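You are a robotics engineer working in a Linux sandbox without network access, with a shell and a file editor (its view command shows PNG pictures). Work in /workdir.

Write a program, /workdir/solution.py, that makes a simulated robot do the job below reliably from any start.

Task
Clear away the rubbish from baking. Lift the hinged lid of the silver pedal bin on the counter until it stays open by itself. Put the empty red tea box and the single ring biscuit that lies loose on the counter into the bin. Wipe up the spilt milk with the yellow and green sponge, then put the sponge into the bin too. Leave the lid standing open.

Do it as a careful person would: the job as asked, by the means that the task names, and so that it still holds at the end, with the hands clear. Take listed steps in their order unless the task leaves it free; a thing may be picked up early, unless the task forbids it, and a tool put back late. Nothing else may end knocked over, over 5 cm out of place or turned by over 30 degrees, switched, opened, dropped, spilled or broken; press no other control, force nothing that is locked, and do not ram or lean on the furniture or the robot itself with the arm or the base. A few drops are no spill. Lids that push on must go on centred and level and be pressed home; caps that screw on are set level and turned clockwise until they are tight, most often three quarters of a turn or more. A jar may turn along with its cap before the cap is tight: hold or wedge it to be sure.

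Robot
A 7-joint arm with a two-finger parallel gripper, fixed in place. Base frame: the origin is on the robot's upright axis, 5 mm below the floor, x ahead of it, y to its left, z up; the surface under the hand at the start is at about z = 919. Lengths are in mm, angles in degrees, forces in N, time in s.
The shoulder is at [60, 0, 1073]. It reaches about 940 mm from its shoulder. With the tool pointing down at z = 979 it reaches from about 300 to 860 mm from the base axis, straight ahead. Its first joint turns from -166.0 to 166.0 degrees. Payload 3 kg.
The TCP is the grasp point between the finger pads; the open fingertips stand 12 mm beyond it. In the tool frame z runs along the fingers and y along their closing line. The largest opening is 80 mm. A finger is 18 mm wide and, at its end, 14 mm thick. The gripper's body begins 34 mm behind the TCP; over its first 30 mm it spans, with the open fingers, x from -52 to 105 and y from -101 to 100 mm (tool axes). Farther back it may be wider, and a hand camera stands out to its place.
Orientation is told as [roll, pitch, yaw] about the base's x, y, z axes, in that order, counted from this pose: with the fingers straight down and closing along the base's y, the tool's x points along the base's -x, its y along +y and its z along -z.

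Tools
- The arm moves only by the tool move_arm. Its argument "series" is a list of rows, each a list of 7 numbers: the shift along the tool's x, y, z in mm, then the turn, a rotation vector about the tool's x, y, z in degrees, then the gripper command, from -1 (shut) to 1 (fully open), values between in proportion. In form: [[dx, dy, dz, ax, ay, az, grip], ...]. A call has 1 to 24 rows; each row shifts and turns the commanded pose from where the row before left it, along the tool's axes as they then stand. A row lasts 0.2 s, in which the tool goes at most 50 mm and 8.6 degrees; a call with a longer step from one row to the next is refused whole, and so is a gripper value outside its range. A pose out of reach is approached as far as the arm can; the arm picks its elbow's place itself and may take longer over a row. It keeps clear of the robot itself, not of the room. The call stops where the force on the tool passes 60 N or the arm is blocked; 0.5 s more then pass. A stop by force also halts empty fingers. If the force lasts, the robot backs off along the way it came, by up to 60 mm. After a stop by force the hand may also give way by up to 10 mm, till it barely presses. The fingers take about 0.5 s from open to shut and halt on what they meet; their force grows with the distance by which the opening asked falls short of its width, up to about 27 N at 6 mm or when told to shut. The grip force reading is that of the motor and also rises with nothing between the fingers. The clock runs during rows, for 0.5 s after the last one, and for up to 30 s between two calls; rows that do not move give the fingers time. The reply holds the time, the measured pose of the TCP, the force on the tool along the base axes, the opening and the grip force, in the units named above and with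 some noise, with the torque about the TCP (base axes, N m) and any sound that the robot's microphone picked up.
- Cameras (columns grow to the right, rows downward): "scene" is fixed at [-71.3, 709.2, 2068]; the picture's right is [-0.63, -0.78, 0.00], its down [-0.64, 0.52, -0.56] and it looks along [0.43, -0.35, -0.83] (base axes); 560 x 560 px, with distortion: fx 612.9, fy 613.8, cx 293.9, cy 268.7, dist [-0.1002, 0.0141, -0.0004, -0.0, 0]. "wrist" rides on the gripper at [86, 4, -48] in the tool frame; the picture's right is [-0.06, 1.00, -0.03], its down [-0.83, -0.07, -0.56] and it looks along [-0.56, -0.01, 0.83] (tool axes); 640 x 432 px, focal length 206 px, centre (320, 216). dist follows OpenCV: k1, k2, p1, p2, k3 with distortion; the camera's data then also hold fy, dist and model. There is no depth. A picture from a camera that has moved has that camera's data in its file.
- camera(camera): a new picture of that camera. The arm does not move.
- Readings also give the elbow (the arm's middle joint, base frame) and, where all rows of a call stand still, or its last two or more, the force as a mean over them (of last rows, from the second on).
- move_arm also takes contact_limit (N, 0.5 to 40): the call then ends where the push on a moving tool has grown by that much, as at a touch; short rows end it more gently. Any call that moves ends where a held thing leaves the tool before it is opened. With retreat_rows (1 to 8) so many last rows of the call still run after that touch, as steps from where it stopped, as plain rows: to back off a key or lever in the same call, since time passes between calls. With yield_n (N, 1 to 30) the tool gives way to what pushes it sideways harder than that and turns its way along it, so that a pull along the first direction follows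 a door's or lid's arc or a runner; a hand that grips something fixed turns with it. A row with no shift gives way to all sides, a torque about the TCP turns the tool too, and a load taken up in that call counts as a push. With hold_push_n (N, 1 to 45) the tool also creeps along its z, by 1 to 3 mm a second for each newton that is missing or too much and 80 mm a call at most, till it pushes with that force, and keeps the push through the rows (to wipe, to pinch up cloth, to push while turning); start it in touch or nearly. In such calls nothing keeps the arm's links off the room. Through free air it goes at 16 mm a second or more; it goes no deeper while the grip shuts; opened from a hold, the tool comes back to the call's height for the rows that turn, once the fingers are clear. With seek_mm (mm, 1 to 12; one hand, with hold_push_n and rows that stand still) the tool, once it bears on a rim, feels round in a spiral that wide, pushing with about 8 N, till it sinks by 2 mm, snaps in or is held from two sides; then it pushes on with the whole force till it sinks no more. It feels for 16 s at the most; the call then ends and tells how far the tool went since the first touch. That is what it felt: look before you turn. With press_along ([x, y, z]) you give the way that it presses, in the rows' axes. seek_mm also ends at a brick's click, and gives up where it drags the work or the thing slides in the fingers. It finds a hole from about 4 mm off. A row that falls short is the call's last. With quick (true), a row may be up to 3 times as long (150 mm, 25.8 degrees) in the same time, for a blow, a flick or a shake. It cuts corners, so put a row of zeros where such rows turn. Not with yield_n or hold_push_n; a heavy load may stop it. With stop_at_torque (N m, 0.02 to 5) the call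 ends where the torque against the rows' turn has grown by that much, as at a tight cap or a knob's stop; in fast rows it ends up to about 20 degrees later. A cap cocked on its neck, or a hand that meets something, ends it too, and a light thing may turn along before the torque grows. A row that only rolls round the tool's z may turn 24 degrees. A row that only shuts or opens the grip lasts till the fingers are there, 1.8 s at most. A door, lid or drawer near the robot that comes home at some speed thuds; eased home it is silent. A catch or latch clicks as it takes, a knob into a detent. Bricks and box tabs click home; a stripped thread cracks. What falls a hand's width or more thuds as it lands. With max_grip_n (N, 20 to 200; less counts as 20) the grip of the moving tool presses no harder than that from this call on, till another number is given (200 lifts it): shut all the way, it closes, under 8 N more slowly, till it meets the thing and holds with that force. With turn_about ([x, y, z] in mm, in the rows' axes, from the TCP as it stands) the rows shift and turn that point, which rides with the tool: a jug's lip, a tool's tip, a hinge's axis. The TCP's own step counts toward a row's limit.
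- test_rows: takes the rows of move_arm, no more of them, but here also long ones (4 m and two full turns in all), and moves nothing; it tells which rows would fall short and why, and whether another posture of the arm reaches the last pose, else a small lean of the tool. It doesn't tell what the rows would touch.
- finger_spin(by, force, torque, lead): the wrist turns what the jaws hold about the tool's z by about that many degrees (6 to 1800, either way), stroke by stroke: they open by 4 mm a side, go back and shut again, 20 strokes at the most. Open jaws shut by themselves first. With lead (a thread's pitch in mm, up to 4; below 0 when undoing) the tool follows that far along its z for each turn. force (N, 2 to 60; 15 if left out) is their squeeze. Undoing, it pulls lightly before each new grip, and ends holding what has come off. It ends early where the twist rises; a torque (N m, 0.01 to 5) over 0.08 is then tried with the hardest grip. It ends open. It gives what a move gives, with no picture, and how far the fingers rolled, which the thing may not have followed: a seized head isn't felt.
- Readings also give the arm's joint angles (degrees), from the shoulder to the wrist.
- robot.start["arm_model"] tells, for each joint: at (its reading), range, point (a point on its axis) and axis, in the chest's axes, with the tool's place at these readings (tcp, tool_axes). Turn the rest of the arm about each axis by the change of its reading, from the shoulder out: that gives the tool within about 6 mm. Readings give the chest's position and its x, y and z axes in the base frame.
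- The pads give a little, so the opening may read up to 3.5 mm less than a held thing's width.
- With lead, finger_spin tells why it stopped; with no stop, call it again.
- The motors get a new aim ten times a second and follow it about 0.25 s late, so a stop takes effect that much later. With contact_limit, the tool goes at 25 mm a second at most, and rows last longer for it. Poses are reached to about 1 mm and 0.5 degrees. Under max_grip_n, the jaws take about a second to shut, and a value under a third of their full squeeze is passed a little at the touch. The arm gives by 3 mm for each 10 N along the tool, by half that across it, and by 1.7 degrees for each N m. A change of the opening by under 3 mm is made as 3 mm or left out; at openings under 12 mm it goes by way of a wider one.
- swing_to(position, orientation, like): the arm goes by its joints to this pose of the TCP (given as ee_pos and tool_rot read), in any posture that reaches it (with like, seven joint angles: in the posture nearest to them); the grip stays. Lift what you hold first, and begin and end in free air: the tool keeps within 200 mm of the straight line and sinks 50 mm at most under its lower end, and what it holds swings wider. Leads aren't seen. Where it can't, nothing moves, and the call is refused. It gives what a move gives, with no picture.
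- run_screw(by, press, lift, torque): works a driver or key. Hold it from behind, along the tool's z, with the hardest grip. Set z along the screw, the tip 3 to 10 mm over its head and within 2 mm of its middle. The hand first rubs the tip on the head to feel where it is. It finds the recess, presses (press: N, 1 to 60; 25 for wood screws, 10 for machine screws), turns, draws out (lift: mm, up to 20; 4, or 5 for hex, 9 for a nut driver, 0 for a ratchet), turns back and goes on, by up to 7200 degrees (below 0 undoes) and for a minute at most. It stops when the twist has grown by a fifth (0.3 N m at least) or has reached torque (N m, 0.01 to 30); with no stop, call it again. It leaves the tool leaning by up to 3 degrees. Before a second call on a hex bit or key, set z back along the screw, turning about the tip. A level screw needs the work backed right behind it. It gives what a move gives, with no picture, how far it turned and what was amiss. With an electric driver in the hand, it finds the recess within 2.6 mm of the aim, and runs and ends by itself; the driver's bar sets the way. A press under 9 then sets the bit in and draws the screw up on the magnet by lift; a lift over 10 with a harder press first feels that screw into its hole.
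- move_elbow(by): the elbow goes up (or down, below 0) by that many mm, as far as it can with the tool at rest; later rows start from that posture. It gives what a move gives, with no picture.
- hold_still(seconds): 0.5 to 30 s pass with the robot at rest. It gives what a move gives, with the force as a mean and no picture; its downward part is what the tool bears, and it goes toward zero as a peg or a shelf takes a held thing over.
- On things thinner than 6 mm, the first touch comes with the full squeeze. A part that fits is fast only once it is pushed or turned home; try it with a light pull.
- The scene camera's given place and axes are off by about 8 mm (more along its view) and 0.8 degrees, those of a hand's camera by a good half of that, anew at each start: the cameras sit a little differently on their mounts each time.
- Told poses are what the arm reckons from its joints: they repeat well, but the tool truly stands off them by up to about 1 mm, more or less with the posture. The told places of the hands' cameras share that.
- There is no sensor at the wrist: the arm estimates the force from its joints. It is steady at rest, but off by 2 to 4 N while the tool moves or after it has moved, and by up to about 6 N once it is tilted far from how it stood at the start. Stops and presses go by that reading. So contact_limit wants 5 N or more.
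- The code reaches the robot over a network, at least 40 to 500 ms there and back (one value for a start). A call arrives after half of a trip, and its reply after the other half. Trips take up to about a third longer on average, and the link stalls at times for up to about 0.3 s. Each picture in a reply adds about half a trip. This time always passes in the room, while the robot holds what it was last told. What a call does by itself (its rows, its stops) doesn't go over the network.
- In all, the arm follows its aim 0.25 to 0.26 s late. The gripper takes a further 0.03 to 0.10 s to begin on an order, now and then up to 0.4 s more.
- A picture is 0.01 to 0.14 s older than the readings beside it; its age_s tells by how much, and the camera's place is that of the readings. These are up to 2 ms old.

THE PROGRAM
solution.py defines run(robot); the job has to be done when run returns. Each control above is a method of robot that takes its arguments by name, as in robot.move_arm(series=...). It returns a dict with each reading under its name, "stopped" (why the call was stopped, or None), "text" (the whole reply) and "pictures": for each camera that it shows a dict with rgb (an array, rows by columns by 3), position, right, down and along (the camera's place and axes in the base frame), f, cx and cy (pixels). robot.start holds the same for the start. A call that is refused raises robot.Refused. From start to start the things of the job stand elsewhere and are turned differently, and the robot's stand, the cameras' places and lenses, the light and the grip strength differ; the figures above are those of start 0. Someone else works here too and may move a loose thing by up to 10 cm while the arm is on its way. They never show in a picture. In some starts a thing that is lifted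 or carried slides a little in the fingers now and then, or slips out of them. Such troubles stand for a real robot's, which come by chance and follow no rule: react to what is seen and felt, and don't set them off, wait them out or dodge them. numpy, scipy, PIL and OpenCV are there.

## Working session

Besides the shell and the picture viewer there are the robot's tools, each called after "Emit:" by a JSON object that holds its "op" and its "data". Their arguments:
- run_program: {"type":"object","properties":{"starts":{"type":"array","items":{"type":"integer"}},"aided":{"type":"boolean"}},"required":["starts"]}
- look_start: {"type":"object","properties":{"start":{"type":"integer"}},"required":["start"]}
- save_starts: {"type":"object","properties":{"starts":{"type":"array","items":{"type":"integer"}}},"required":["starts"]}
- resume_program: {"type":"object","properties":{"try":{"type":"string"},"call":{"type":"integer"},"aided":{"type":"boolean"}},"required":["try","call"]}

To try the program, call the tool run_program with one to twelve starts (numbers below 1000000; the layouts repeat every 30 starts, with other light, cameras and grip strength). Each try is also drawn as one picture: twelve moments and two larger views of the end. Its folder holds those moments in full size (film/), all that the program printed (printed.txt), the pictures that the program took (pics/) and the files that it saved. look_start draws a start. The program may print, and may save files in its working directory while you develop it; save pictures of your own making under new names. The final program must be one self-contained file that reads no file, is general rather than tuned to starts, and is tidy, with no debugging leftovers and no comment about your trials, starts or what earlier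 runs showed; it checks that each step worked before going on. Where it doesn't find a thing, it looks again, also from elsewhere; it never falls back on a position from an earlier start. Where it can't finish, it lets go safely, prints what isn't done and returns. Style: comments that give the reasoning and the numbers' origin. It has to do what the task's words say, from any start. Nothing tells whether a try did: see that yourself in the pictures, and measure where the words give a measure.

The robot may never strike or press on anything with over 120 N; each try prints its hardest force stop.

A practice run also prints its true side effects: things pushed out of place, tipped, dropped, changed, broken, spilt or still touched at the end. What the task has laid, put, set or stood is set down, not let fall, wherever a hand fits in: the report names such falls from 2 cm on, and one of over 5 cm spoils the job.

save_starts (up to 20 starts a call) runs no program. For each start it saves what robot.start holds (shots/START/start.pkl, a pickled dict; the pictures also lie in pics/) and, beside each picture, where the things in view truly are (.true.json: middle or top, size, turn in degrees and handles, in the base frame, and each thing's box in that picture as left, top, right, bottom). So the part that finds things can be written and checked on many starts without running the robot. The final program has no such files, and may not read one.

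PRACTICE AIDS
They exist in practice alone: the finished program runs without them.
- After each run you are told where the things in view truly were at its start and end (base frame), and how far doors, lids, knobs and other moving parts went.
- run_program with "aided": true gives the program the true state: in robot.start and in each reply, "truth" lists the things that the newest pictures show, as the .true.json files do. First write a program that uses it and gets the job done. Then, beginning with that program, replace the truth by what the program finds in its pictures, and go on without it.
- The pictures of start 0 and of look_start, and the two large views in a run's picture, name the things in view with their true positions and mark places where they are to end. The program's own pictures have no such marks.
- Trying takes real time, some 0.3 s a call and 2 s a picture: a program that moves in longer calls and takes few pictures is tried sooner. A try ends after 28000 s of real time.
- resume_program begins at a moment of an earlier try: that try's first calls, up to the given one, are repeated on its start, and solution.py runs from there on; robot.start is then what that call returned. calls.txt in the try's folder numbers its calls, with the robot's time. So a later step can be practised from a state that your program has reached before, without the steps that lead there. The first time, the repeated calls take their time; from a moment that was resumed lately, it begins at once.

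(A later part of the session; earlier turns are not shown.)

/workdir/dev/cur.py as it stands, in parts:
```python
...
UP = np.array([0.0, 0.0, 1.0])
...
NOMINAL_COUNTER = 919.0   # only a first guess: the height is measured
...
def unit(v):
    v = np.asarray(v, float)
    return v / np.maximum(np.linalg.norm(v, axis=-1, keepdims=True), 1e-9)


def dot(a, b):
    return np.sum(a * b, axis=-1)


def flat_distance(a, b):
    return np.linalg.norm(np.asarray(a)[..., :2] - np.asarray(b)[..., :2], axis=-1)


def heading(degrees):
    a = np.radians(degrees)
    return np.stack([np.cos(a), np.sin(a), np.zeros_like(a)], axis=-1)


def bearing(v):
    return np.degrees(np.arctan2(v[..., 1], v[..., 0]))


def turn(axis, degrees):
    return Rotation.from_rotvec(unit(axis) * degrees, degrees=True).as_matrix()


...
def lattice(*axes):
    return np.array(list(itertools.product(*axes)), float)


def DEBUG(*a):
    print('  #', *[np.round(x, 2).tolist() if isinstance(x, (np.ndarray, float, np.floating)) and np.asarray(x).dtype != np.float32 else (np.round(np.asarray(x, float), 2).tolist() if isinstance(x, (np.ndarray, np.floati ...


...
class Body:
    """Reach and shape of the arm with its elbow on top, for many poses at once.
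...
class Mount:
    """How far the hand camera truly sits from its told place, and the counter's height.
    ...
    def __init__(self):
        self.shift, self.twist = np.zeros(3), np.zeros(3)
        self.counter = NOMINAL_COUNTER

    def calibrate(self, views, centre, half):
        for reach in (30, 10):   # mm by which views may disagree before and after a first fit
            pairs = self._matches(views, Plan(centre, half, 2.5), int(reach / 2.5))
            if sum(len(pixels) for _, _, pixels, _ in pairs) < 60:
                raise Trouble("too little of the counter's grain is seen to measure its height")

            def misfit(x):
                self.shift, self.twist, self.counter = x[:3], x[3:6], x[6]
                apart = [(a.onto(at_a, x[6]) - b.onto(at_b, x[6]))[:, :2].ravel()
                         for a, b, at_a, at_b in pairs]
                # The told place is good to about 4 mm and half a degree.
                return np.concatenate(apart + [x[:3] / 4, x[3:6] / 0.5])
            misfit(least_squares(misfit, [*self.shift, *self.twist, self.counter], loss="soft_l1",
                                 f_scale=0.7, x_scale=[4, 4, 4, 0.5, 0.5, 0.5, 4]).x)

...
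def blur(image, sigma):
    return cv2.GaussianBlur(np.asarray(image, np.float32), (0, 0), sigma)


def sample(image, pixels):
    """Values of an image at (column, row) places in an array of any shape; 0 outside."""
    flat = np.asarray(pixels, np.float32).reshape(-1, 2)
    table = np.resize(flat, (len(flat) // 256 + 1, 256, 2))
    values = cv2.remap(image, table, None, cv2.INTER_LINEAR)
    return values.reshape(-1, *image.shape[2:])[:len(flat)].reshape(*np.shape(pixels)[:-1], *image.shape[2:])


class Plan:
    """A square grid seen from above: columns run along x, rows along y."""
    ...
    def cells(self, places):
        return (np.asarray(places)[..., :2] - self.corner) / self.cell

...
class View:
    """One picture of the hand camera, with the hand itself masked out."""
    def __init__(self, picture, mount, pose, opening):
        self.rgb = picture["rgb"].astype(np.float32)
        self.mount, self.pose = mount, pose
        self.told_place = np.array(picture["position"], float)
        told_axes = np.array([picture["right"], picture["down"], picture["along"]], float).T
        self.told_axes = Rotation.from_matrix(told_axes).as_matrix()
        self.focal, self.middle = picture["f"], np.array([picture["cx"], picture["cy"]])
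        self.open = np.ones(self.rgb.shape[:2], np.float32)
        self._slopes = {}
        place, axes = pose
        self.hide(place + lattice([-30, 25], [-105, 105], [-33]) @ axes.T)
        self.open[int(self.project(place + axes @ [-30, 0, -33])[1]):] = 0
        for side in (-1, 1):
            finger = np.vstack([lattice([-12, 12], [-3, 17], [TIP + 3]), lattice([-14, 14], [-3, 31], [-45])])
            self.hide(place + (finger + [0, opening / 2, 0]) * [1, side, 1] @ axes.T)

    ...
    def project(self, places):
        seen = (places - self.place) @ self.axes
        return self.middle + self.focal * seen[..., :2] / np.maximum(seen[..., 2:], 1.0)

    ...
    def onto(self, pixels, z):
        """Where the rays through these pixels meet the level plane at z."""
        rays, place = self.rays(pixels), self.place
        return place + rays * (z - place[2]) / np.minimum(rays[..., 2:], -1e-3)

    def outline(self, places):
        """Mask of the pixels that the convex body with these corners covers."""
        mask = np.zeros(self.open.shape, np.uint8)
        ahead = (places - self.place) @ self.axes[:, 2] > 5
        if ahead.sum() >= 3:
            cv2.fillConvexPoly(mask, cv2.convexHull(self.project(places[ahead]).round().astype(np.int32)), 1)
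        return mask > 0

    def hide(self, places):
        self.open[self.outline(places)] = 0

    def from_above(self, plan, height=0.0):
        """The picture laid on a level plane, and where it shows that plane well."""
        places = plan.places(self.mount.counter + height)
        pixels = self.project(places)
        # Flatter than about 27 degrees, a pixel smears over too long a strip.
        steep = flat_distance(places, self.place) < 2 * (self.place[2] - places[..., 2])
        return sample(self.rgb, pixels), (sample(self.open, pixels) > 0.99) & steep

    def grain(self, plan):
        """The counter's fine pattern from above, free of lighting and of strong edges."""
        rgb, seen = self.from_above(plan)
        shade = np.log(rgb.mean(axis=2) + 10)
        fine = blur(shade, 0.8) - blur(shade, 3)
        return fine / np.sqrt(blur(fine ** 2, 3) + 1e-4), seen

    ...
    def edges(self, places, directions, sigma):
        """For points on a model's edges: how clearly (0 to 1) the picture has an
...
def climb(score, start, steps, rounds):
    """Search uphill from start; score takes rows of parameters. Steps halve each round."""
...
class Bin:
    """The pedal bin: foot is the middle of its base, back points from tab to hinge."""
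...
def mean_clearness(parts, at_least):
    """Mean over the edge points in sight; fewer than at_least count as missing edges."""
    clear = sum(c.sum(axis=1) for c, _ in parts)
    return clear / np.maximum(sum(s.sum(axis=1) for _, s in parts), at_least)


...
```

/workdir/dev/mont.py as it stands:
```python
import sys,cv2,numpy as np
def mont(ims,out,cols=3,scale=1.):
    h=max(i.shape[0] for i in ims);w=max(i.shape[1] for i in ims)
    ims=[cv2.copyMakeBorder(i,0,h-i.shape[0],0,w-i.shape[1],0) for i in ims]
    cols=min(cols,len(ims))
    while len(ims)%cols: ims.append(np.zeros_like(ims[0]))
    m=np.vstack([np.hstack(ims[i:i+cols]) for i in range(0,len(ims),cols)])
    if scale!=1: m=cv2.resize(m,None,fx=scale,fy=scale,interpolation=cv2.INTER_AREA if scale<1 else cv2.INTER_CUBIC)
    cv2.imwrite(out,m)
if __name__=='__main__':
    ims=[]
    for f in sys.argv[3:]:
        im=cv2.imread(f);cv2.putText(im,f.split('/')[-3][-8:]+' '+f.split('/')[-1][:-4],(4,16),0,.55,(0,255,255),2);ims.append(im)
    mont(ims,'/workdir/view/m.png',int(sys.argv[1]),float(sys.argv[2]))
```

View /workdir/view/m.png

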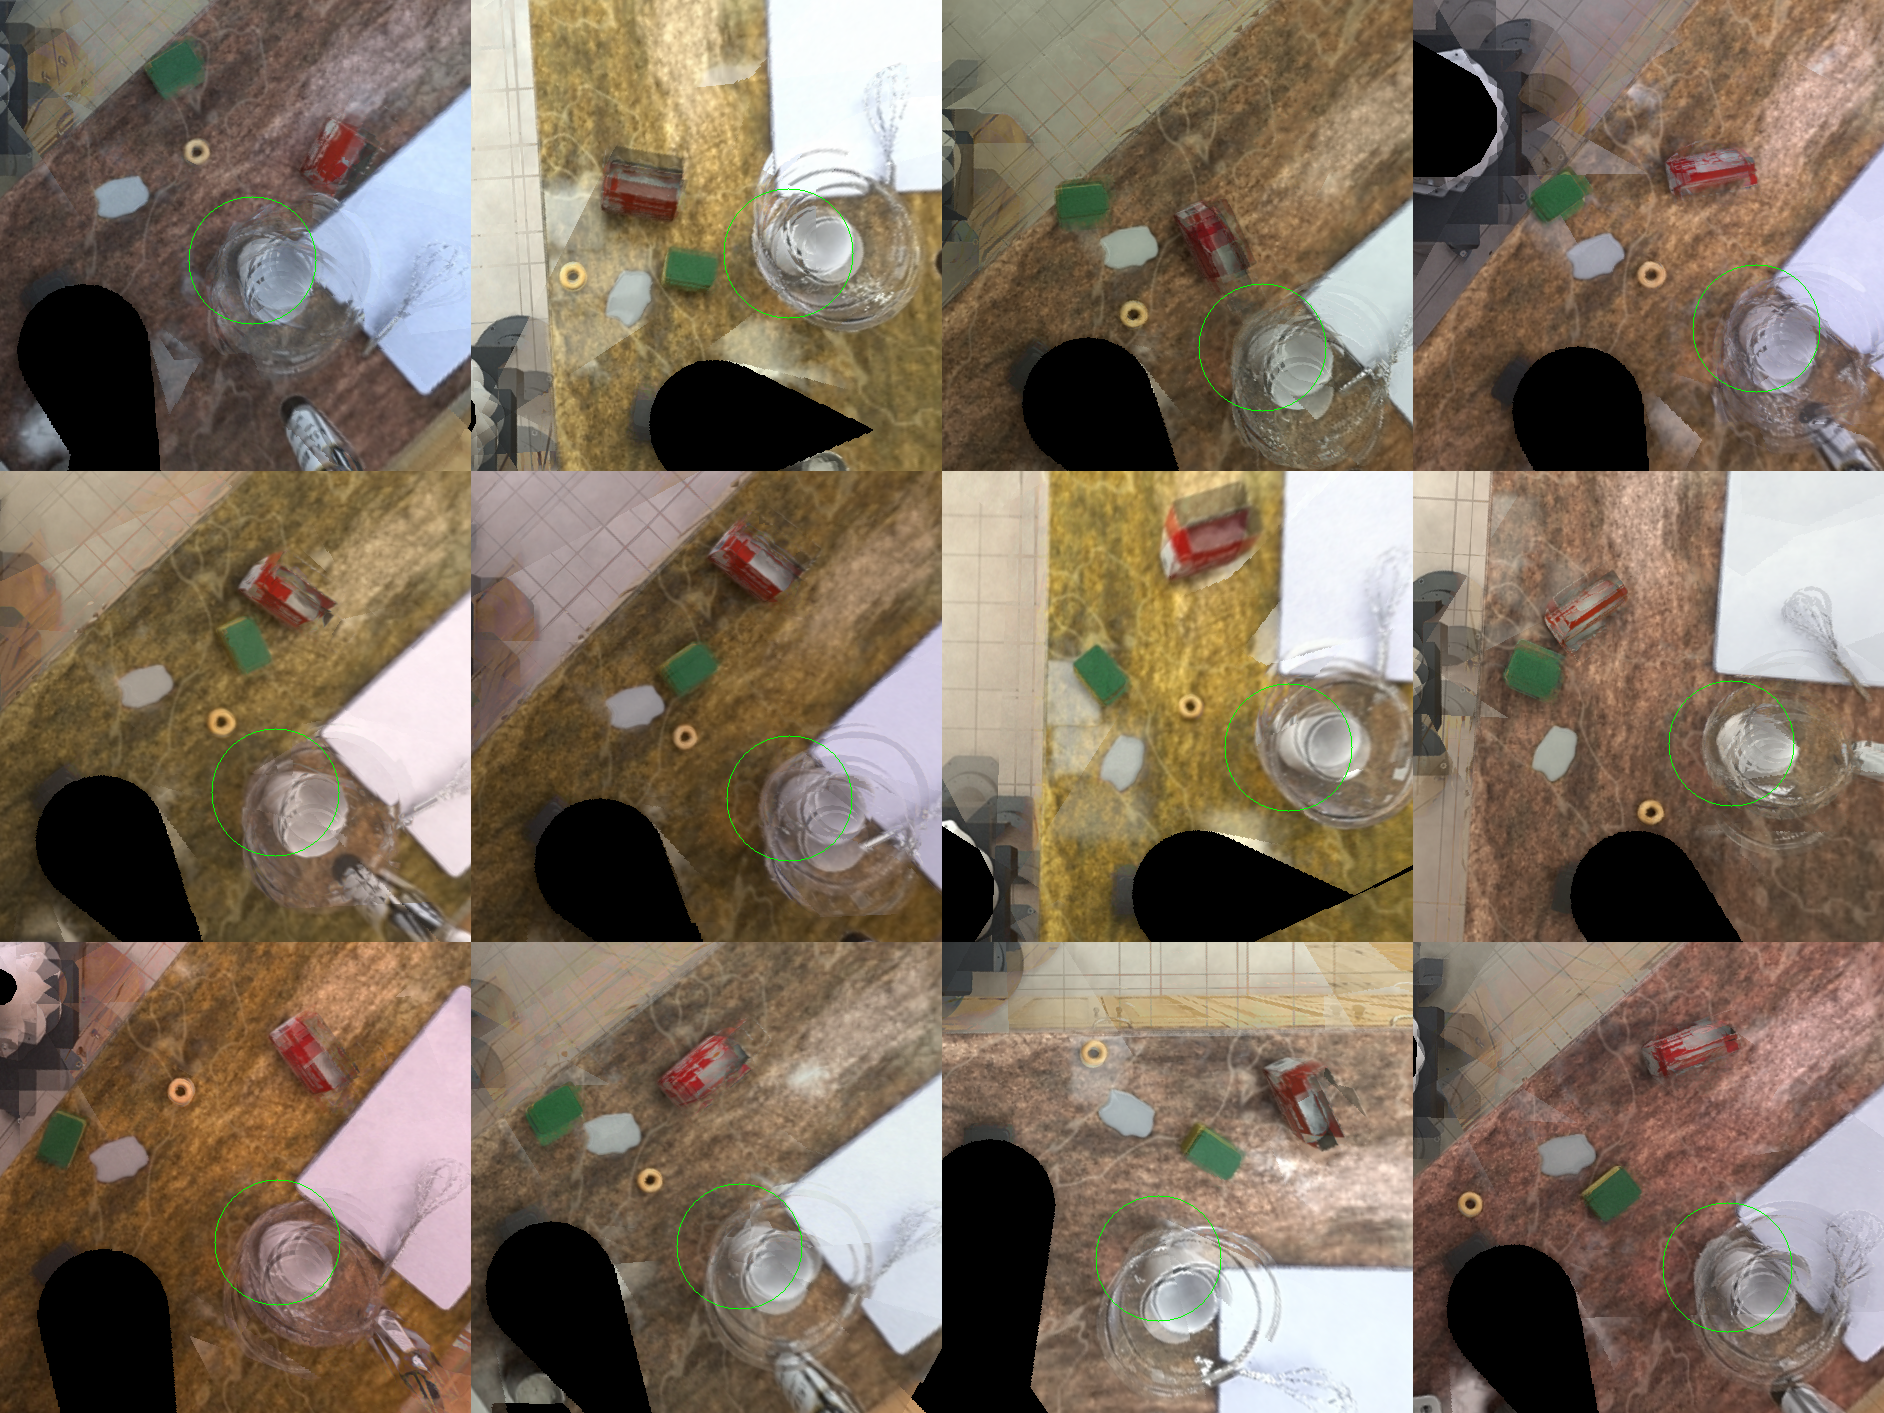

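```bash
cd /workdir; python3 - <<'E'
s=open('src/30_view.py').read()
s=s.replace('''        self.counter = NOMINAL_COUNTER
''','''        self.counter = NOMINAL_COUNTER
        self.white = np.ones(3, np.float32)

    def balance(self, views):
        """Take the colour cast from the white palm, which fills the pictures' last rows."""
        palm = np.median([view.rgb[-4:, 250:390].reshape(-1, 3) for view in views], axis=(0, 1))
        self.white = (palm / palm.mean()).astype(np.float32)
''')
open('src/30_view.py','w').write(s)
E
cat > dev/t4.py <<'E'
from cur import *
import pickle,time,sys
from mont import mont
np.set_printoptions(suppress=True,precision=2,linewidth=200)
cal=pickle.load(open('cal.pkl','rb'));ims=[]
ch=lambda c:'[%5.2f %5.2f %3.0f]'%(np.log((c[0]+5)/(c[1]+5)),np.log((c[1]+5)/(c[2]+5)),c.mean())
for s in range(12):
    st,S,T=pickle.load(open(f'../runs/010_start{s}/shots.pkl','rb'));B=Body(st);M=Mount();M.shift,M.twist,M.counter,f=cal[s]
    V=[View(P,M,(P['tcp'],P['R']),P['width']) for P in S]
    def col(P):
        c=np.vstack([sample(v.rgb,v.project(P))[sample(v.open,v.project(P))>.9] for v in V]);return np.median(c,0)
    palm=np.median(np.vstack([sample(v.rgb,v.project(v.pose[0]+lattice([0],[-54,-52,52,54],[-20,-24])@v.pose[1].T)) for v in V]),0)
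    bot=np.median([v.rgb[-4:,250:390].reshape(-1,3) for v in V],axis=(0,1))
    A=np.vstack([v.rgb[v.open>0][::7] for v in V]);A=A[A.max(1)<250];br=np.median(A[A.min(1)>np.percentile(A.min(1),97)],0)
    lid=col(f+lattice([-50,0,50],[-50,0,50],[370]))
    print(s,'fing',ch(palm),'bot',ch(bot),'bright',ch(br),'lid',ch(lid),'bis',ch(col(T['ring biscuit']['centre']+heading(np.arange(0,360,30.))*16+UP*6)),'spo',ch(col(T['sponge']['centre']+heading(np.arange(0,360,30.))*16+UP*15)),'cnt',ch(col(T['ring biscuit']['centre']+heading(np.arange(0,360,10.))*45)))
E
cat src/*.py > dev/cur.py; cd dev; python3 t4.py
```

```text
0 fing [-0.07 -0.03 122] bot [-0.09 -0.05 166] bright [-0.08 -0.08 205] lid [-0.04 -0.02 116] bis [ 0.12  0.22 171] spo [-0.60  0.26  67] cnt [ 0.18  0.09  91]
1 fing [-0.03  0.02 135] bot [-0.06 -0.01 215] bright [-0.00  0.05 237] lid [-0.00  0.08 167] bis [ 0.13  0.42 202] spo [-0.56  0.44  78] cnt [ 0.13  0.26 138]
2 fing [-0.04  0.08 103] bot [ 0.03  0.25 113] bright [-0.06  0.01 221] lid [ 0.03  0.15 121] bis [ 0.16  0.45 146] spo [-0.60  0.48  62] cnt [ 0.19  0.34  75]
3 fing [ 0.01  0.01 101] bot [-0.01 -0.07 166] bright [ 0.00 -0.12 222] lid [ 0.07  0.01 113] bis [ 0.22  0.30 162] spo [-0.68  0.47  66] cnt [ 0.27  0.27 100]
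4 fing [ 0.11  0.09 114] bot [ 0.16  0.26 136] bright [ 0.05  0.00 224] lid [ 0.09  0.12 127] bis [ 0.24  0.50 163] spo [-0.39  0.38  83] cnt [ 0.20  0.53  86]
5 fing [ 0.03 -0.02 117] bot [ 0.03 -0.04 145] bright [ 0.03 -0.07 211] lid [ 0.09  0.09 121] bis [ 0.23  0.35 158] spo [-0.56  0.40  68] cnt [ 0.24  0.54  70]
6 fing [ 0.01  0.08 130] bot [-0.02  0.05 200] bright [-0.00  0.03 234] lid [ 0.02  0.09 159] bis [ 0.17  0.46 189] spo [-0.59  0.43  79] cnt [ 0.20  0.75 119]
7 fing [-0.01  0.13 123] bot [ 0.05  0.13 119] bright [-0.01  0.00 237] lid [ 0.02  0.12 122] bis [ 0.22  0.42 165] spo [-0.57  0.41  71] cnt [ 0.27  0.25  76]
8 fing [ 0.15  0.00  33] bot [ 0.25  0.22 124] bright [ 0.14 -0.06 222] lid [ 0.18  0.05 101] bis [ 0.36  0.37 168] spo [-0.42  0.46  51] cnt [ 0.34  0.57  91]
9 fing [-0.01  0.04 140] bot [-0.04  0.01 171] bright [-0.03 -0.02 234] lid [ 0.00  0.09 138] bis [ 0.20  0.39 174] spo [-0.65  0.49  65] cnt [ 0.17  0.25  88]
10 fing [-0.05  0.03 159] bot [ 0.06  0.14 162] bright [ 0.00  0.07 233] lid [ 0.02  0.08 138] bis [ 0.15  0.32 190] spo [-0.49  0.28  93] cnt [ 0.09  0.09 165]
11 fing [ 0.02  0.03 122] bot [ 0.09  0.09 123] bright [ 0.02 -0.05 214] lid [ 0.07  0.07 121] bis [ 0.22  0.41 152] spo [-0.47  0.37  62] cnt [ 0.33  0.14  76]
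```

```bash
cd /workdir; python3 - <<'E'
s=open('src/30_view.py').read()
a=s.index('        """Take the colour cast');b=s.index('    def calibrate')
s=s[:a]+'''        """Take the colour cast from the palest things in sight that are not burnt out."""
        colours = np.vstack([view.rgb[view.open > 0][::7] for view in views])
        colours = colours[colours.max(axis=1) < 250]
        palest = np.median(colours[colours.min(axis=1) >= np.percentile(colours.min(axis=1), 97)], axis=0)
        self.white = palest / palest.mean()

'''+s[b:]
s=s.replace('''        return sample(self.rgb, pixels), (sample(self.open''','''        return self.colours(pixels), (sample(self.open''')
s=s.replace('''    def from_above(self''','''    def colours(self, pixels):
        return sample(self.rgb, pixels) / self.mount.white

    def tint(self, rule):
        """The picture rated from 0 to 1 by a colour rule."""
        if rule not in self._cache:
            self._cache[rule] = rule(blur(self.rgb, 0.7) / self.mount.white)
        return self._cache[rule]

    def from_above(self''').replace('self._slopes','self._cache')
open('src/30_view.py','w').write(s)
E
cat > src/45_things.py <<'E'
# ------------------------------------------------- finding rubbish and milk

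def log_ratio(rgb, first, second):
    return np.log((rgb[..., first] + 5) / (rgb[..., second] + 5))


def redness(rgb):
    """The box's print is over twice as red as green or blue; red granite stays under that."""
    return np.clip((np.minimum(log_ratio(rgb, 0, 1), log_ratio(rgb, 0, 2)) - 0.6) / 0.25, 0, 1)


def greenness(rgb):
    """The scourer's green lies about 0.55 over its red and 0.4 over its blue (log)."""
    return np.clip((np.minimum(log_ratio(rgb, 1, 0), 1.5 * log_ratio(rgb, 1, 2)) - 0.15) / 0.15, 0, 1)


class Kind:
    """A sort of block: its usual length, width and height, how much they vary,
    its colour, where it bears it, and the ways it can lie (its axes at yaw 0)."""

    def __init__(self, name, size, spread, rule, bears_colour, rests):
        self.name, self.rule = name, rule
        self.size, self.spread = np.array(size, float), np.array(spread, float)
        self.rests = [turn(axis, degrees).round() for axis, degrees in rests]
        # Sample points on the faces and edges of a cube from -1 to 1.
        spots = lattice(*[[-0.8, -0.4, 0, 0.4, 0.8]] * 2)
        self.spots = np.vstack([np.insert(spots, axis, side, axis=1) for axis in range(3) for side in (-1, 1)])
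        self.coloured = bears_colour(self.spots)
        marks = lattice(np.linspace(-0.7, 0.7, 7), [-1, 1], [-1, 1])
        self.marks = np.vstack([np.roll(marks, axis, axis=1) for axis in range(3)])


# As they lie at first, then as they may after a fall: on a side, upside down, on an end.
RESTS = [(UP, 0), ([1, 0, 0], 90), ([1, 0, 0], 180), ([0, 1, 0], -90)]
BOX = Kind("tea box", [140, 66, 78], [8, 4, 4], redness, lambda spots: spots[:, 2] < 1, RESTS)
SPONGE = Kind("sponge", [90, 60, 32], [3, 2, 1], greenness, lambda spots: spots[:, 2] > 0.5, RESTS)


class Block:
    """A box or sponge as found: its middle, its own axes and its size along them."""

    def __init__(self, kind, centre, axes, size):
        self.kind, self.centre, self.axes, self.size = kind, centre, axes, size
        self.upright = int(np.argmax(np.abs(axes[2])))
        self.height = size[self.upright]

    def corners(self, margin=0.0):
        return self.centre + lattice(*[[-1, 1]] * 3) * (self.size / 2 + margin) @ self.axes.T


def block_frames(rest, rows, base):
    """Middles, axes and half sizes for rows of (x, y, yaw, length, width, height)."""
    axes = Rotation.from_euler("z", rows[:, 2:3], degrees=True).as_matrix() @ rest
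    half = rows[:, 3:6] / 2
    return np.c_[rows[:, :2], base + half @ np.abs(rest[2])], axes, half


def colour_score(views, kind, centres, axes, half):
    """Area in the pictures that has the kind's colour where these blocks would
    show it, less a share of what disagrees; in units of a block's largest face."""
    outward = np.trunc(kind.spots)
    places = centres[:, None] + (kind.spots * half[:, None]) @ np.swapaxes(axes, 1, 2)
    normals = outward @ np.swapaxes(axes, 1, 2)
    areas = 4 * half.prod(axis=1)[:, None] / (half @ np.abs(outward).T) / 25
    total, sights = 0.0, 0.0
    for view in views:
        pixels = view.project(places)
        seen, tint = sample(view.open, pixels), sample(view.tint(kind.rule), pixels)
        shown = areas * seen * np.maximum(dot(unit(view.place - places), normals), 0)
        total = total + np.sum(shown * np.where(kind.coloured, tint - 0.25, -0.5 * tint), axis=1)
        sights = sights + seen.mean(axis=1)
    return total / np.maximum(sights, min(len(views), 2)) / (kind.size.prod() / kind.size.min())


def edge_score(views, kind, centres, axes, half, sigma):
    """Mean clearness of those edges of the blocks that face the cameras."""
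    outward = np.trunc(kind.marks)
    places = centres[:, None] + (kind.marks * half[:, None]) @ np.swapaxes(axes, 1, 2)
    directions = (1 - np.abs(outward)) @ np.swapaxes(axes, 1, 2)
    parts = []
    for view in views:
        facing = np.max(((view.place - places) @ axes) * outward, axis=2) > 0
        clear, seen = view.edges(places, directions, sigma)
        parts.append((clear * facing, seen * facing))
    return mean_clearness(parts, 25)


def colour_spots(views, kind, level):
    """Where the larger patches of the kind's colour lie, taken to be at this level."""
    spots = []
    for view in views:
        mask = cv2.morphologyEx((view.tint(kind.rule) * view.open > 0.5).astype(np.uint8),
                                cv2.MORPH_CLOSE, np.ones((5, 5)))
        _, _, stats, middles = cv2.connectedComponentsWithStats(mask)
        for area, middle in zip(stats[1:, cv2.CC_STAT_AREA], middles[1:]):
            place = view.onto(middle, level)
            depth = (place - view.place) @ view.axes[:, 2]
            if area > 12 and np.linalg.norm(place - view.place) < 1100:
                spots.append((area * (depth / view.focal) ** 2, place))
    kept = []
    for area, place in sorted(spots, key=lambda spot: -spot[0]):
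        if area > 250 and all(flat_distance(place, other) > 60 for other in kept):
            kept.append(place)
    return kept


def find_block(views, kind, near=None, within=np.inf, base=None, size=None):
    """The block of this kind that rests on the level base (the counter if None), or None.

    Its colour gives the rough place and the way it lies, its edges the rest.
    """
    base = views[0].mount.counter if base is None else base
    usual, spread = (kind.size, kind.spread) if size is None else (size, kind.spread / 3)
    spots = [spot for spot in colour_spots(views, kind, base + 35)
             if near is None or flat_distance(spot, near) < within][:4]
    if not spots:
        return None
    rough = np.vstack([lattice(*[range(-42, 43, 14)] * 2, range(0, 360, 20)) + [*spot[:2], 0] for spot in spots])
    rough = np.c_[rough, np.tile(usual, (len(rough), 1))]
    fits = []
    for rest in kind.rests:
        def by_colour(rows):
            return colour_score(views, kind, *block_frames(rest, rows, base))

        def score(rows, sigma):
            oddness = np.sum(((rows[:, 3:] - usual) / spread) ** 2, axis=1)
            return (edge_score(views, kind, *block_frames(rest, rows, base), sigma)
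                    + 0.6 * by_colour(rows) - 0.003 * oddness)
        rows = rough[rough[:, 2] < 180] if abs(rest[2, 2]) else rough
        rows = rows[np.argsort(-by_colour(rows))[:60]]
        for row in rows[np.argsort(-score(rows, 3.0))[:3]]:
            row, _ = climb(lambda close: score(close, 2.0), row, [4, 4, 4, *spread / 2], 2)
            row, value = climb(lambda close: score(close, 1.0), row, [1, 1, 1, *spread / 4], 2)
            fits.append((value, by_colour(row[None])[0], row, rest))
    value, colour, row, rest = max(fits, key=lambda fit: fit[0])
    DEBUG(kind.name, row, value, colour, np.array([max(f[0] for f in fits[i:i + 3]) for i in range(0, 12, 3)]))
    if value < 0.3 or colour < 0.03:
        return None
    centres, axes, _ = block_frames(rest, row[None], base)
    return Block(kind, centres[0], axes[0], row[3:])


class Ring:
    """The biscuit as found: a torus about 48 mm across, a third as thick."""

    def __init__(self, centre, radius):
        self.centre, self.radius, self.height = centre, radius, 0.68 * radius


def ring_colour_score(views, rows, base):
    """How much rows of (x, y, radius) look like an even tan ring that stands out
    from its surroundings on all sides and has a hole."""
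    out = heading(np.arange(0.0, 360, 30))
    radius = rows[:, 2, None, None]
    feet = np.c_[rows[:, :2], np.full(len(rows), base)][:, None]
    places = np.concatenate([feet + radius * (0.66 * out + 0.45 * UP), feet + radius * (1.3 * out + 0.34 * UP),
                             feet + radius * 0.4 * UP], axis=1)
    total, sights = 0.0, 0.0
    for view in views:
        pixels = view.project(places)
        steep = flat_distance(feet[:, 0], view.place) < 1.5 * (view.place[2] - base)
        seen = (sample(view.open, pixels).min(axis=1) > 0.9) & steep
        shade = np.log(view.colours(pixels) + 15)
        ring, around, hole = shade[:, :12], shade[:, 12:24], shade[:, 24]
        mean = ring.mean(axis=1)
        # Tan: red about 0.2 over green, green about 0.38 over blue (log).
        off_tan = np.hypot(1.5 * (mean[:, 0] - mean[:, 1] - 0.2), mean[:, 1] - mean[:, 2] - 0.38)
        # Paler than the stone, or, where glare whitens the stone, yellower.
        step = ring - around
        stands_out = np.sort(np.maximum(step.mean(axis=2), step[..., 0] - step[..., 2]), axis=1)[:, 2]
        hollow = np.abs(mean - hole).max(axis=1)
        value = (np.minimum(stands_out, 0.5) + 0.5 * np.minimum(hollow, 0.5)
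                 - ring.std(axis=1).mean(axis=1) - 2 * np.maximum(off_tan - 0.15, 0))
        total, sights = total + seen * value, sights + seen
    return total / np.maximum(sights, min(len(views), 2))


def ring_edge_score(views, rows, base, sigma):
    """Mean clearness of the ring's outline, which each ray grazes beside its core circle."""
    out = heading(np.arange(0.0, 360, 12))
    tangent, radius = np.cross(UP, out), rows[:, 2, None, None]
    core = np.c_[rows[:, :2], np.full(len(rows), base)][:, None] + radius * (0.66 * out + 0.34 * UP)
    return mean_clearness([view.edges(core + 0.34 * radius * unit(np.cross(tangent, view.place - core)),
                                      tangent, sigma) for view in views], 25)


def find_ring(views, near, within, base=None, allowed=None):
    """The ring biscuit lying flat on the level base (the counter if None), or None."""
    base = views[0].mount.counter if base is None else base
    rows = lattice(*[np.arange(-within, within + 1, 6)] * 2, [24]) + [*near[:2], 0]
    if allowed is not None:
        rows = rows[allowed(rows)]
    if not len(rows):
        return None
    values = ring_colour_score(views, rows, base)

    def score(close):
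        return (ring_edge_score(views, close, base, 1.0) + ring_colour_score(views, close, base)
                - 0.01 * np.maximum(np.abs(close[:, 2] - 24) - 3, 0) ** 2)
    fits = []
    for _ in range(4):
        guess = rows[np.argmax(values)]
        values[flat_distance(rows, guess) < 30] = -1
        fits.append(climb(score, guess, [2, 2, 1], 3))
    row, value = max(fits, key=lambda fit: fit[1])
    DEBUG('ring', row, np.array([f[1] for f in fits]))
    if value < 0.6:
        return None
    return Ring(np.array([*row[:2], base + 0.34 * row[2]]), row[2])


class Counter:
    """The worktop from above: where its grain shows bare, and its outline."""

    def __init__(self, views, centre):
        self.plan = plan = Plan(centre, 1000, 2.5)
        maps = [view.grain(plan) for view in views]
        # Only what lies in the counter's plane shows the same grain in two views.
        alike, sights = 0.0, 0.0
        for (a, seen_a), (b, seen_b) in itertools.combinations(maps, 2):
            both = seen_a & seen_b
            alike, sights = alike + a * b * both, sights + both
        self.alike = blur(alike / np.maximum(sights, 2), 4)
        labels, _ = ndimage.label(cv2.morphologyEx((self.alike > 0.2).astype(np.uint8), cv2.MORPH_OPEN, disc(14)))
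        self.bare = labels == 1 + np.argmax(np.bincount(labels.ravel(), minlength=2)[1:])
        top = np.zeros(labels.shape, np.uint8)
        cv2.fillConvexPoly(top, cv2.convexHull(cv2.findNonZero(self.bare.astype(np.uint8))), 1)
        self._inside = plan.cell * (cv2.distanceTransform(top, cv2.DIST_L2, 5)
                                    - cv2.distanceTransform(1 - top, cv2.DIST_L2, 5))

    def inside(self, places):
        """Distance from the counter's edge; below 0 beyond it."""
        return sample(self._inside, self.plan.cells(places))


def disc(radius):
    return cv2.getStructuringElement(cv2.MORPH_ELLIPSE, (2 * radius + 1,) * 2)


def paleness(views, plan):
    """Blue over red (log) from above, and where it was seen: near 0 on milk, well
    below on the warm stone. Glare whitens the stone as well but moves with the
    camera, so each spot takes its value from the views that see it least pale."""
    layers = []
    for view in views:
        rgb, seen = view.from_above(plan)
        layers.append(np.where(seen, log_ratio(blur(rgb, 0.7), 2, 0), np.inf))
    layers = np.sort(layers, axis=0)
    count = np.isfinite(layers).sum(axis=0)
    value = np.take_along_axis(layers, (count // 4)[None], axis=0)[0]
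    return np.where(count > 0, value, -2).astype(np.float32), count


def find_milk(views, counter, taken):
    """Places (1 per 2.5 mm cell) of the puddle: an even, pale patch in the counter's
    plane with stone all round it. taken tells the places where other things stand."""
    plan = counter.plan
    places = plan.places(views[0].mount.counter)
    pale, count = paleness(views, plan)
    stone = np.median(pale[counter.bare])
    usable = (count >= 2) & (counter.inside(places) > 0)
    best, best_value = None, 0.0
    for share in (0.3, 0.45, 0.6):
        mask = cv2.morphologyEx(((pale > share * stone) & usable).astype(np.uint8), cv2.MORPH_OPEN, disc(2))
        number, labels, stats, _ = cv2.connectedComponentsWithStats(mask)
        for label in range(1, number):
            if not 1500 < stats[label, cv2.CC_STAT_AREA] * plan.cell ** 2 < 25000:
                continue
            patch = (labels == label).astype(np.uint8)
            core = cv2.erode(patch, disc(2)) > 0
            shore = cv2.dilate(patch, disc(4)) > cv2.dilate(patch, disc(2))
            if taken(places[core]).mean() > 0.3 or usable[shore].mean() < 0.7:
                continue
            value = (np.median(pale[core]) - np.percentile(pale[shore], 80) - 3 * pale[core].std()) / -stone
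            if share == 0.45: DEBUG('milk', places[core].mean(axis=0), patch.sum() * 6.25, value, stone, np.median(pale[core]))
            if value > best_value:
                best, best_value = places[patch > 0], value
    return best if best_value > 0.2 else None


E
cat > dev/t5.py <<'E'
from cur import *
import pickle,time,sys
from mont import mont
np.set_printoptions(suppress=True,precision=1,linewidth=200)
cal=pickle.load(open('cal.pkl','rb'));ims=[]
for s in range(12):
    st,S,T=pickle.load(open(f'../runs/010_start{s}/shots.pkl','rb'));B=Body(st);M=Mount();M.shift,M.twist,M.counter,f=cal[s]
    V=[View(P,M,(P['tcp'],P['R']),P['width']) for P in S];M.balance(V);b=Bin(f,0)
    for v in V:v.hide(b.corners())
    t=[time.time()]
    C=Counter(V,f*.5);t+=[time.time()]
    bx=find_block(V,BOX);t+=[time.time()];sp=find_block(V,SPONGE);t+=[time.time()];r=find_ring(V,B.shoulder,950,allowed=lambda p:(C.inside(p)>0)&(flat_distance(p,B.shoulder)<950));t+=[time.time()]
    m=find_milk(V,C,lambda p:np.zeros(len(p)));t+=[time.time()]
    print(s,bx.centre-T['tea box']['centre'],bx.size-T['tea box']['size'],round((bearing(bx.axes[:,0])-T['tea box']['yaw']+90)%180-90),sp.centre-T['sponge']['centre'],r and r.centre-T['ring biscuit']['centre'],np.diff(t))
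    pale,_=paleness(V,C.plan)
    im=np.dstack([np.clip(C.alike*400,0,255),np.clip(255+pale*250,0,255),C.bare*120+(C._inside>0)*60]).astype(np.uint8)
    if m is not None: c=C.plan.cells(m).round().astype(int);im[c[:,1],c[:,0]]=(0,0,255)
    ims.append(im)
mont(ims,'../view/m.png',4,.55)
E
cat src/*.py > dev/cur.py; cd dev; python3 t5.py
```

```text
  # tea box [822.41, 162.42, 120.0, 122.0, 60.5, 77.5] 0.49 0.22 [0.49, 0.33, 0.38, 0.25]
  # sponge [511.75, -9.72, 147.0, 93.0, 63.25, 30.88] 0.95 0.73 [0.95, 0.26, 0.21, 0.29]
  # ring [559.4, 158.0, 23.5] [1.38, 0.11, 0.1, 0.11]
  # milk [1146.39, -356.13, 921.45] 12800.0 0.67 -0.45 -0.07
  # milk [527.2, -4.37, 921.45] 5906.25 0.29 -0.45 0.14
  # milk [411.81, 250.26, 921.45] 7031.25 0.82 -0.45 -0.0
0 [3.4 5.4 3.2] [-8.  -0.5  1.5] 1 [-0.3  0.3  0.9] [ 0.4 -1.   3.4] [0.5 3.1 2.7 0.4 0.5]
  # tea box [470.71, -433.2, 12.5, 139.0, 57.5, 76.0] 0.67 0.2 [0.67, 0.51, 0.58, 0.21]
  # sponge [563.55, -287.23, 9.0, 93.0, 61.75, 31.0] 0.89 0.68 [0.89, 0.36, 0.18, 0.35]
  # ring [337.0, -277.3, 26.0] [1.08, 0.24, 0.24, 0.19]
  # milk [490.88, -473.99, 910.59] 1612.5 0.48 -0.58 -0.04
  # milk [573.59, -297.61, 910.59] 5156.25 0.99 -0.58 0.14
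  # milk [450.61, -240.6, 910.59] 8018.75 0.75 -0.58 0.05
1 [ 4.7  1.8 -2.4] [-11.  -13.5   1. ] 4 [ 2.6  0.8 -2.9] [ 3.   1.7 -0.6] [0.4 3.  2.9 0.4 0.4]
  # tea box [680.28, 162.31, 65.0, 140.0, 57.0, 85.0] 0.64 0.19 [0.64, 0.47, 0.56, 0.24]
  # sponge [436.02, 84.66, -7.5, 92.25, 62.25, 31.12] 0.94 0.71 [0.94, 0.25, 0.15, 0.18]
  # ring [542.0, 308.0, 25.25] [1.32, 0.23, 0.3, 0.27]
  # milk [444.55, 86.13, 918.09] 3387.5 0.94 -0.62 0.05
  # milk [537.17, 177.01, 918.09] 7456.25 0.69 -0.62 -0.08
2 [-1.7  1.3  2.6] [ -7. -12.   1.] 0 [0.  0.7 0.7] [0.  0.  2.7] [0.4 2.8 2.9 0.4 0.4]
  # tea box [581.96, 97.44, 170.0, 137.0, 54.0, 83.0] 0.59 0.16 [0.59, 0.36, 0.51, 0.29]
  # sponge [294.89, 151.77, 143.0, 92.62, 61.5, 31.12] 0.98 0.74 [0.98, 0.24, 0.23, 0.26]
  # ring [480.0, 305.1, 25.0] [1.3, 0.22, 0.22, 0.23]
  # milk [289.72, 154.43, 912.66] 5631.25 0.14 -0.62 0.08
  # milk [369.58, 272.09, 912.66] 7487.5 0.78 -0.62 -0.05
3 [-2.   0.4 -0.8] [ -7. -14.  -1.] 1 [-0.1  0.8 -0.8] [ 0.  -0.9  1.2] [0.4 2.9 2.7 0.4 0.4]
  # tea box [773.97, -2.67, 35.5, 131.0, 53.5, 81.0] 0.58 0.12 [0.58, 0.43, 0.52, 0.26]
  # sponge [707.14, 90.22, 65.0, 94.12, 60.0, 31.38] 0.76 0.61 [0.76, 0.36, 0.14, 0.34]
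  # ring [668.1, 245.1, 25.25] [1.41, 0.23, 0.23, 0.17]
  # milk [1213.15, -449.05, 915.48] 1962.5 0.63 -0.63 -0.12
  # milk [729.47, 94.63, 915.48] 4287.5 0.9 -0.63 0.06
  # milk [521.23, 177.35, 915.48] 6850.0 0.74 -0.63 -0.07
4 [-2.   0.3 -0. ] [ -7.  -11.5   2. ] 0 [-0.9 -0.8 -0.8] [ 0.1 -0.9  1.1] [0.4 3.  2.6 0.4 0.4]
  # tea box [759.63, -113.39, 38.5, 140.0, 56.5, 76.0] 0.6 0.17 [0.6, 0.43, 0.52, 0.26]
  # sponge [643.64, 86.89, 144.0, 91.88, 62.5, 31.62] 0.86 0.65 [0.86, 0.3, 0.18, 0.35]
  # ring [642.9, 222.5, 22.75] [1.47, 0.2, 0.31, 0.25]
  # milk [1234.5, -464.33, 917.61] 2156.25 0.63 -0.8 -0.12
  # milk [664.09, 89.03, 917.61] 3875.0 0.91 -0.8 0.09
  # milk [547.51, 165.68, 917.61] 7731.25 0.71 -0.8 -0.05
5 [-5.4  1.6  2.6] [ -9.  -13.5   3. ] 0 [-0.4  0.9  1.4] [ 0.9 -0.5  3.3] [0.4 3.  2.4 0.5 0.4]
  # tea box [597.08, -670.48, 164.0, 138.0, 57.0, 76.0] 0.6 0.17 [0.6, 0.49, 0.54, 0.22]
  # sponge [400.9, -426.2, 52.0, 90.75, 61.5, 31.62] 0.9 0.68 [0.9, 0.32, 0.17, 0.29]
  # ring [580.9, -371.0, 21.0] [1.16, 0.24, 0.33, 0.26]
  # milk [401.04, -448.8, 925.54] 6456.25 0.38 -0.87 0.15
  # milk [450.99, -261.04, 925.54] 7550.0 0.56 -0.87 -0.01
  # milk [775.41, 219.9, 925.54] 9943.75 0.49 -0.87 -0.14
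  # milk [856.5, 546.8, 925.54] 3931.25 0.18 -0.87 0.53
6 [1.1 4.5 3.5] [ -4. -10.   2.] 1 [-0.1  2.8  2.4] [-0.1  0.   3.7] [0.4 3.2 2.9 0.5 0.5]
  # tea box [500.83, -113.7, 145.0, 141.0, 56.5, 79.5] 0.56 0.1 [0.56, 0.39, 0.47, 0.24]
  # sponge [401.49, 1.44, 21.0, 94.88, 62.0, 31.25] 1.0 0.76 [1.0, 0.3, 0.16, 0.2]
  # ring [636.3, 280.9, 24.0] [1.46, 0.1, 0.17, 0.13]
  # milk [696.69, -741.0, 909.97] 18806.25 0.38 -0.47 -0.12
  # milk [407.18, 3.35, 909.97] 4256.25 1.09 -0.47 0.13
  # milk [449.72, 163.43, 909.97] 6575.0 0.81 -0.47 -0.06
7 [-2.2  4.3  2.7] [ -6.  -12.5   0.5] -1 [-1.5 -0.6  1.6] [-0.7 -0.1  4.1] [0.5 2.7 2.6 0.4 0.4]
  # tea box [672.61, 136.36, 54.0, 143.0, 57.0, 77.5] 0.62 0.22 [0.62, 0.39, 0.54, 0.3]
  # sponge [192.8, 296.37, 109.5, 93.75, 65.25, 31.25] 0.91 0.78 [0.91, 0.26, 0.2, 0.24]
  # ring [426.0, 204.5, 23.25] [1.3, 0.26, 0.24, 0.15]
  # milk [186.63, 303.16, 919.34] 5718.75 0.63 -0.82 0.02
  # milk [304.49, 342.94, 919.34] 7575.0 0.76 -0.82 -0.07
8 [1.6 1.4 1.1] [ -8.  -14.    1.5] 0 [-1.2 -1.6 -0. ] [ 0.  -1.5  1.2] [0.4 2.7 3.  0.4 0.4]
  # tea box [695.62, 89.8, 139.5, 138.0, 56.0, 82.5] 0.61 0.23 [0.61, 0.45, 0.53, 0.27]
  # sponge [416.95, 167.43, 150.0, 91.5, 62.75, 31.38] 1.0 0.74 [1.0, 0.28, 0.24, 0.3]
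  # ring [607.9, 304.2, 23.0] [1.42, 0.18, 0.18, 0.2]
  # milk [424.42, 173.61, 912.72] 5143.75 0.76 -0.48 0.11
  # milk [536.04, 214.3, 912.72] 7443.75 0.74 -0.48 -0.05
  # milk [829.31, 451.76, 912.72] 9050.0 -0.22 -0.48 -0.07
9 [-1.4  1.8  1. ] [-10.  -14.    1.5] 0 [-1.   1.4 -0.6] [ 0.9 -0.8  1.5] [0.4 2.6 2.4 0.4 0.4]
  # tea box [766.77, 450.37, 66.0, 130.0, 54.0, 74.5] 0.56 0.05 [0.56, 0.31, 0.27, 0.24]
  # sponge [605.05, 559.47, 34.0, 90.75, 61.0, 31.12] 0.83 0.57 [0.83, 0.36, 0.19, 0.45]
  # ring [378.0, 370.0, 25.5] [1.03, 0.11, 0.07, 0.15]
  # milk [446.99, 495.07, 911.86] 7787.5 1.28 -0.25 0.13
  # milk [626.53, 578.97, 911.86] 6043.75 1.24 -0.25 0.27
  # milk [986.4, 660.78, 911.86] 21256.25 -0.01 -0.25 -0.1
10 [-5.2  0.4  1.1] [ -8.  -11.   -0.5] 1 [-3.   1.5  1.4] [-2.   1.   3.5] [0.4 3.1 2.4 0.3 0.4]
  # tea box [704.64, -9.01, 158.5, 133.0, 56.5, 79.0] 0.55 0.13 [0.55, 0.36, 0.48, 0.26]
  # sponge [565.97, 274.35, 142.0, 92.62, 62.5, 31.12] 0.91 0.68 [0.91, 0.34, 0.17, 0.28]
  # ring [290.0, 297.6, 23.75] [1.33, 0.06, 0.1, 0.1]
  # milk [482.77, 201.74, 923.52] 7362.5 0.75 -0.5 -0.04
  # milk [580.03, 281.25, 923.52] 4743.75 1.07 -0.5 0.07
11 [-1.4  2.   3. ] [ -8.  -10.5   0. ] -2 [-0.   0.3  2.1] [-1.  -0.4  4.6] [0.4 2.6 2.6 0.5 0.4]
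```

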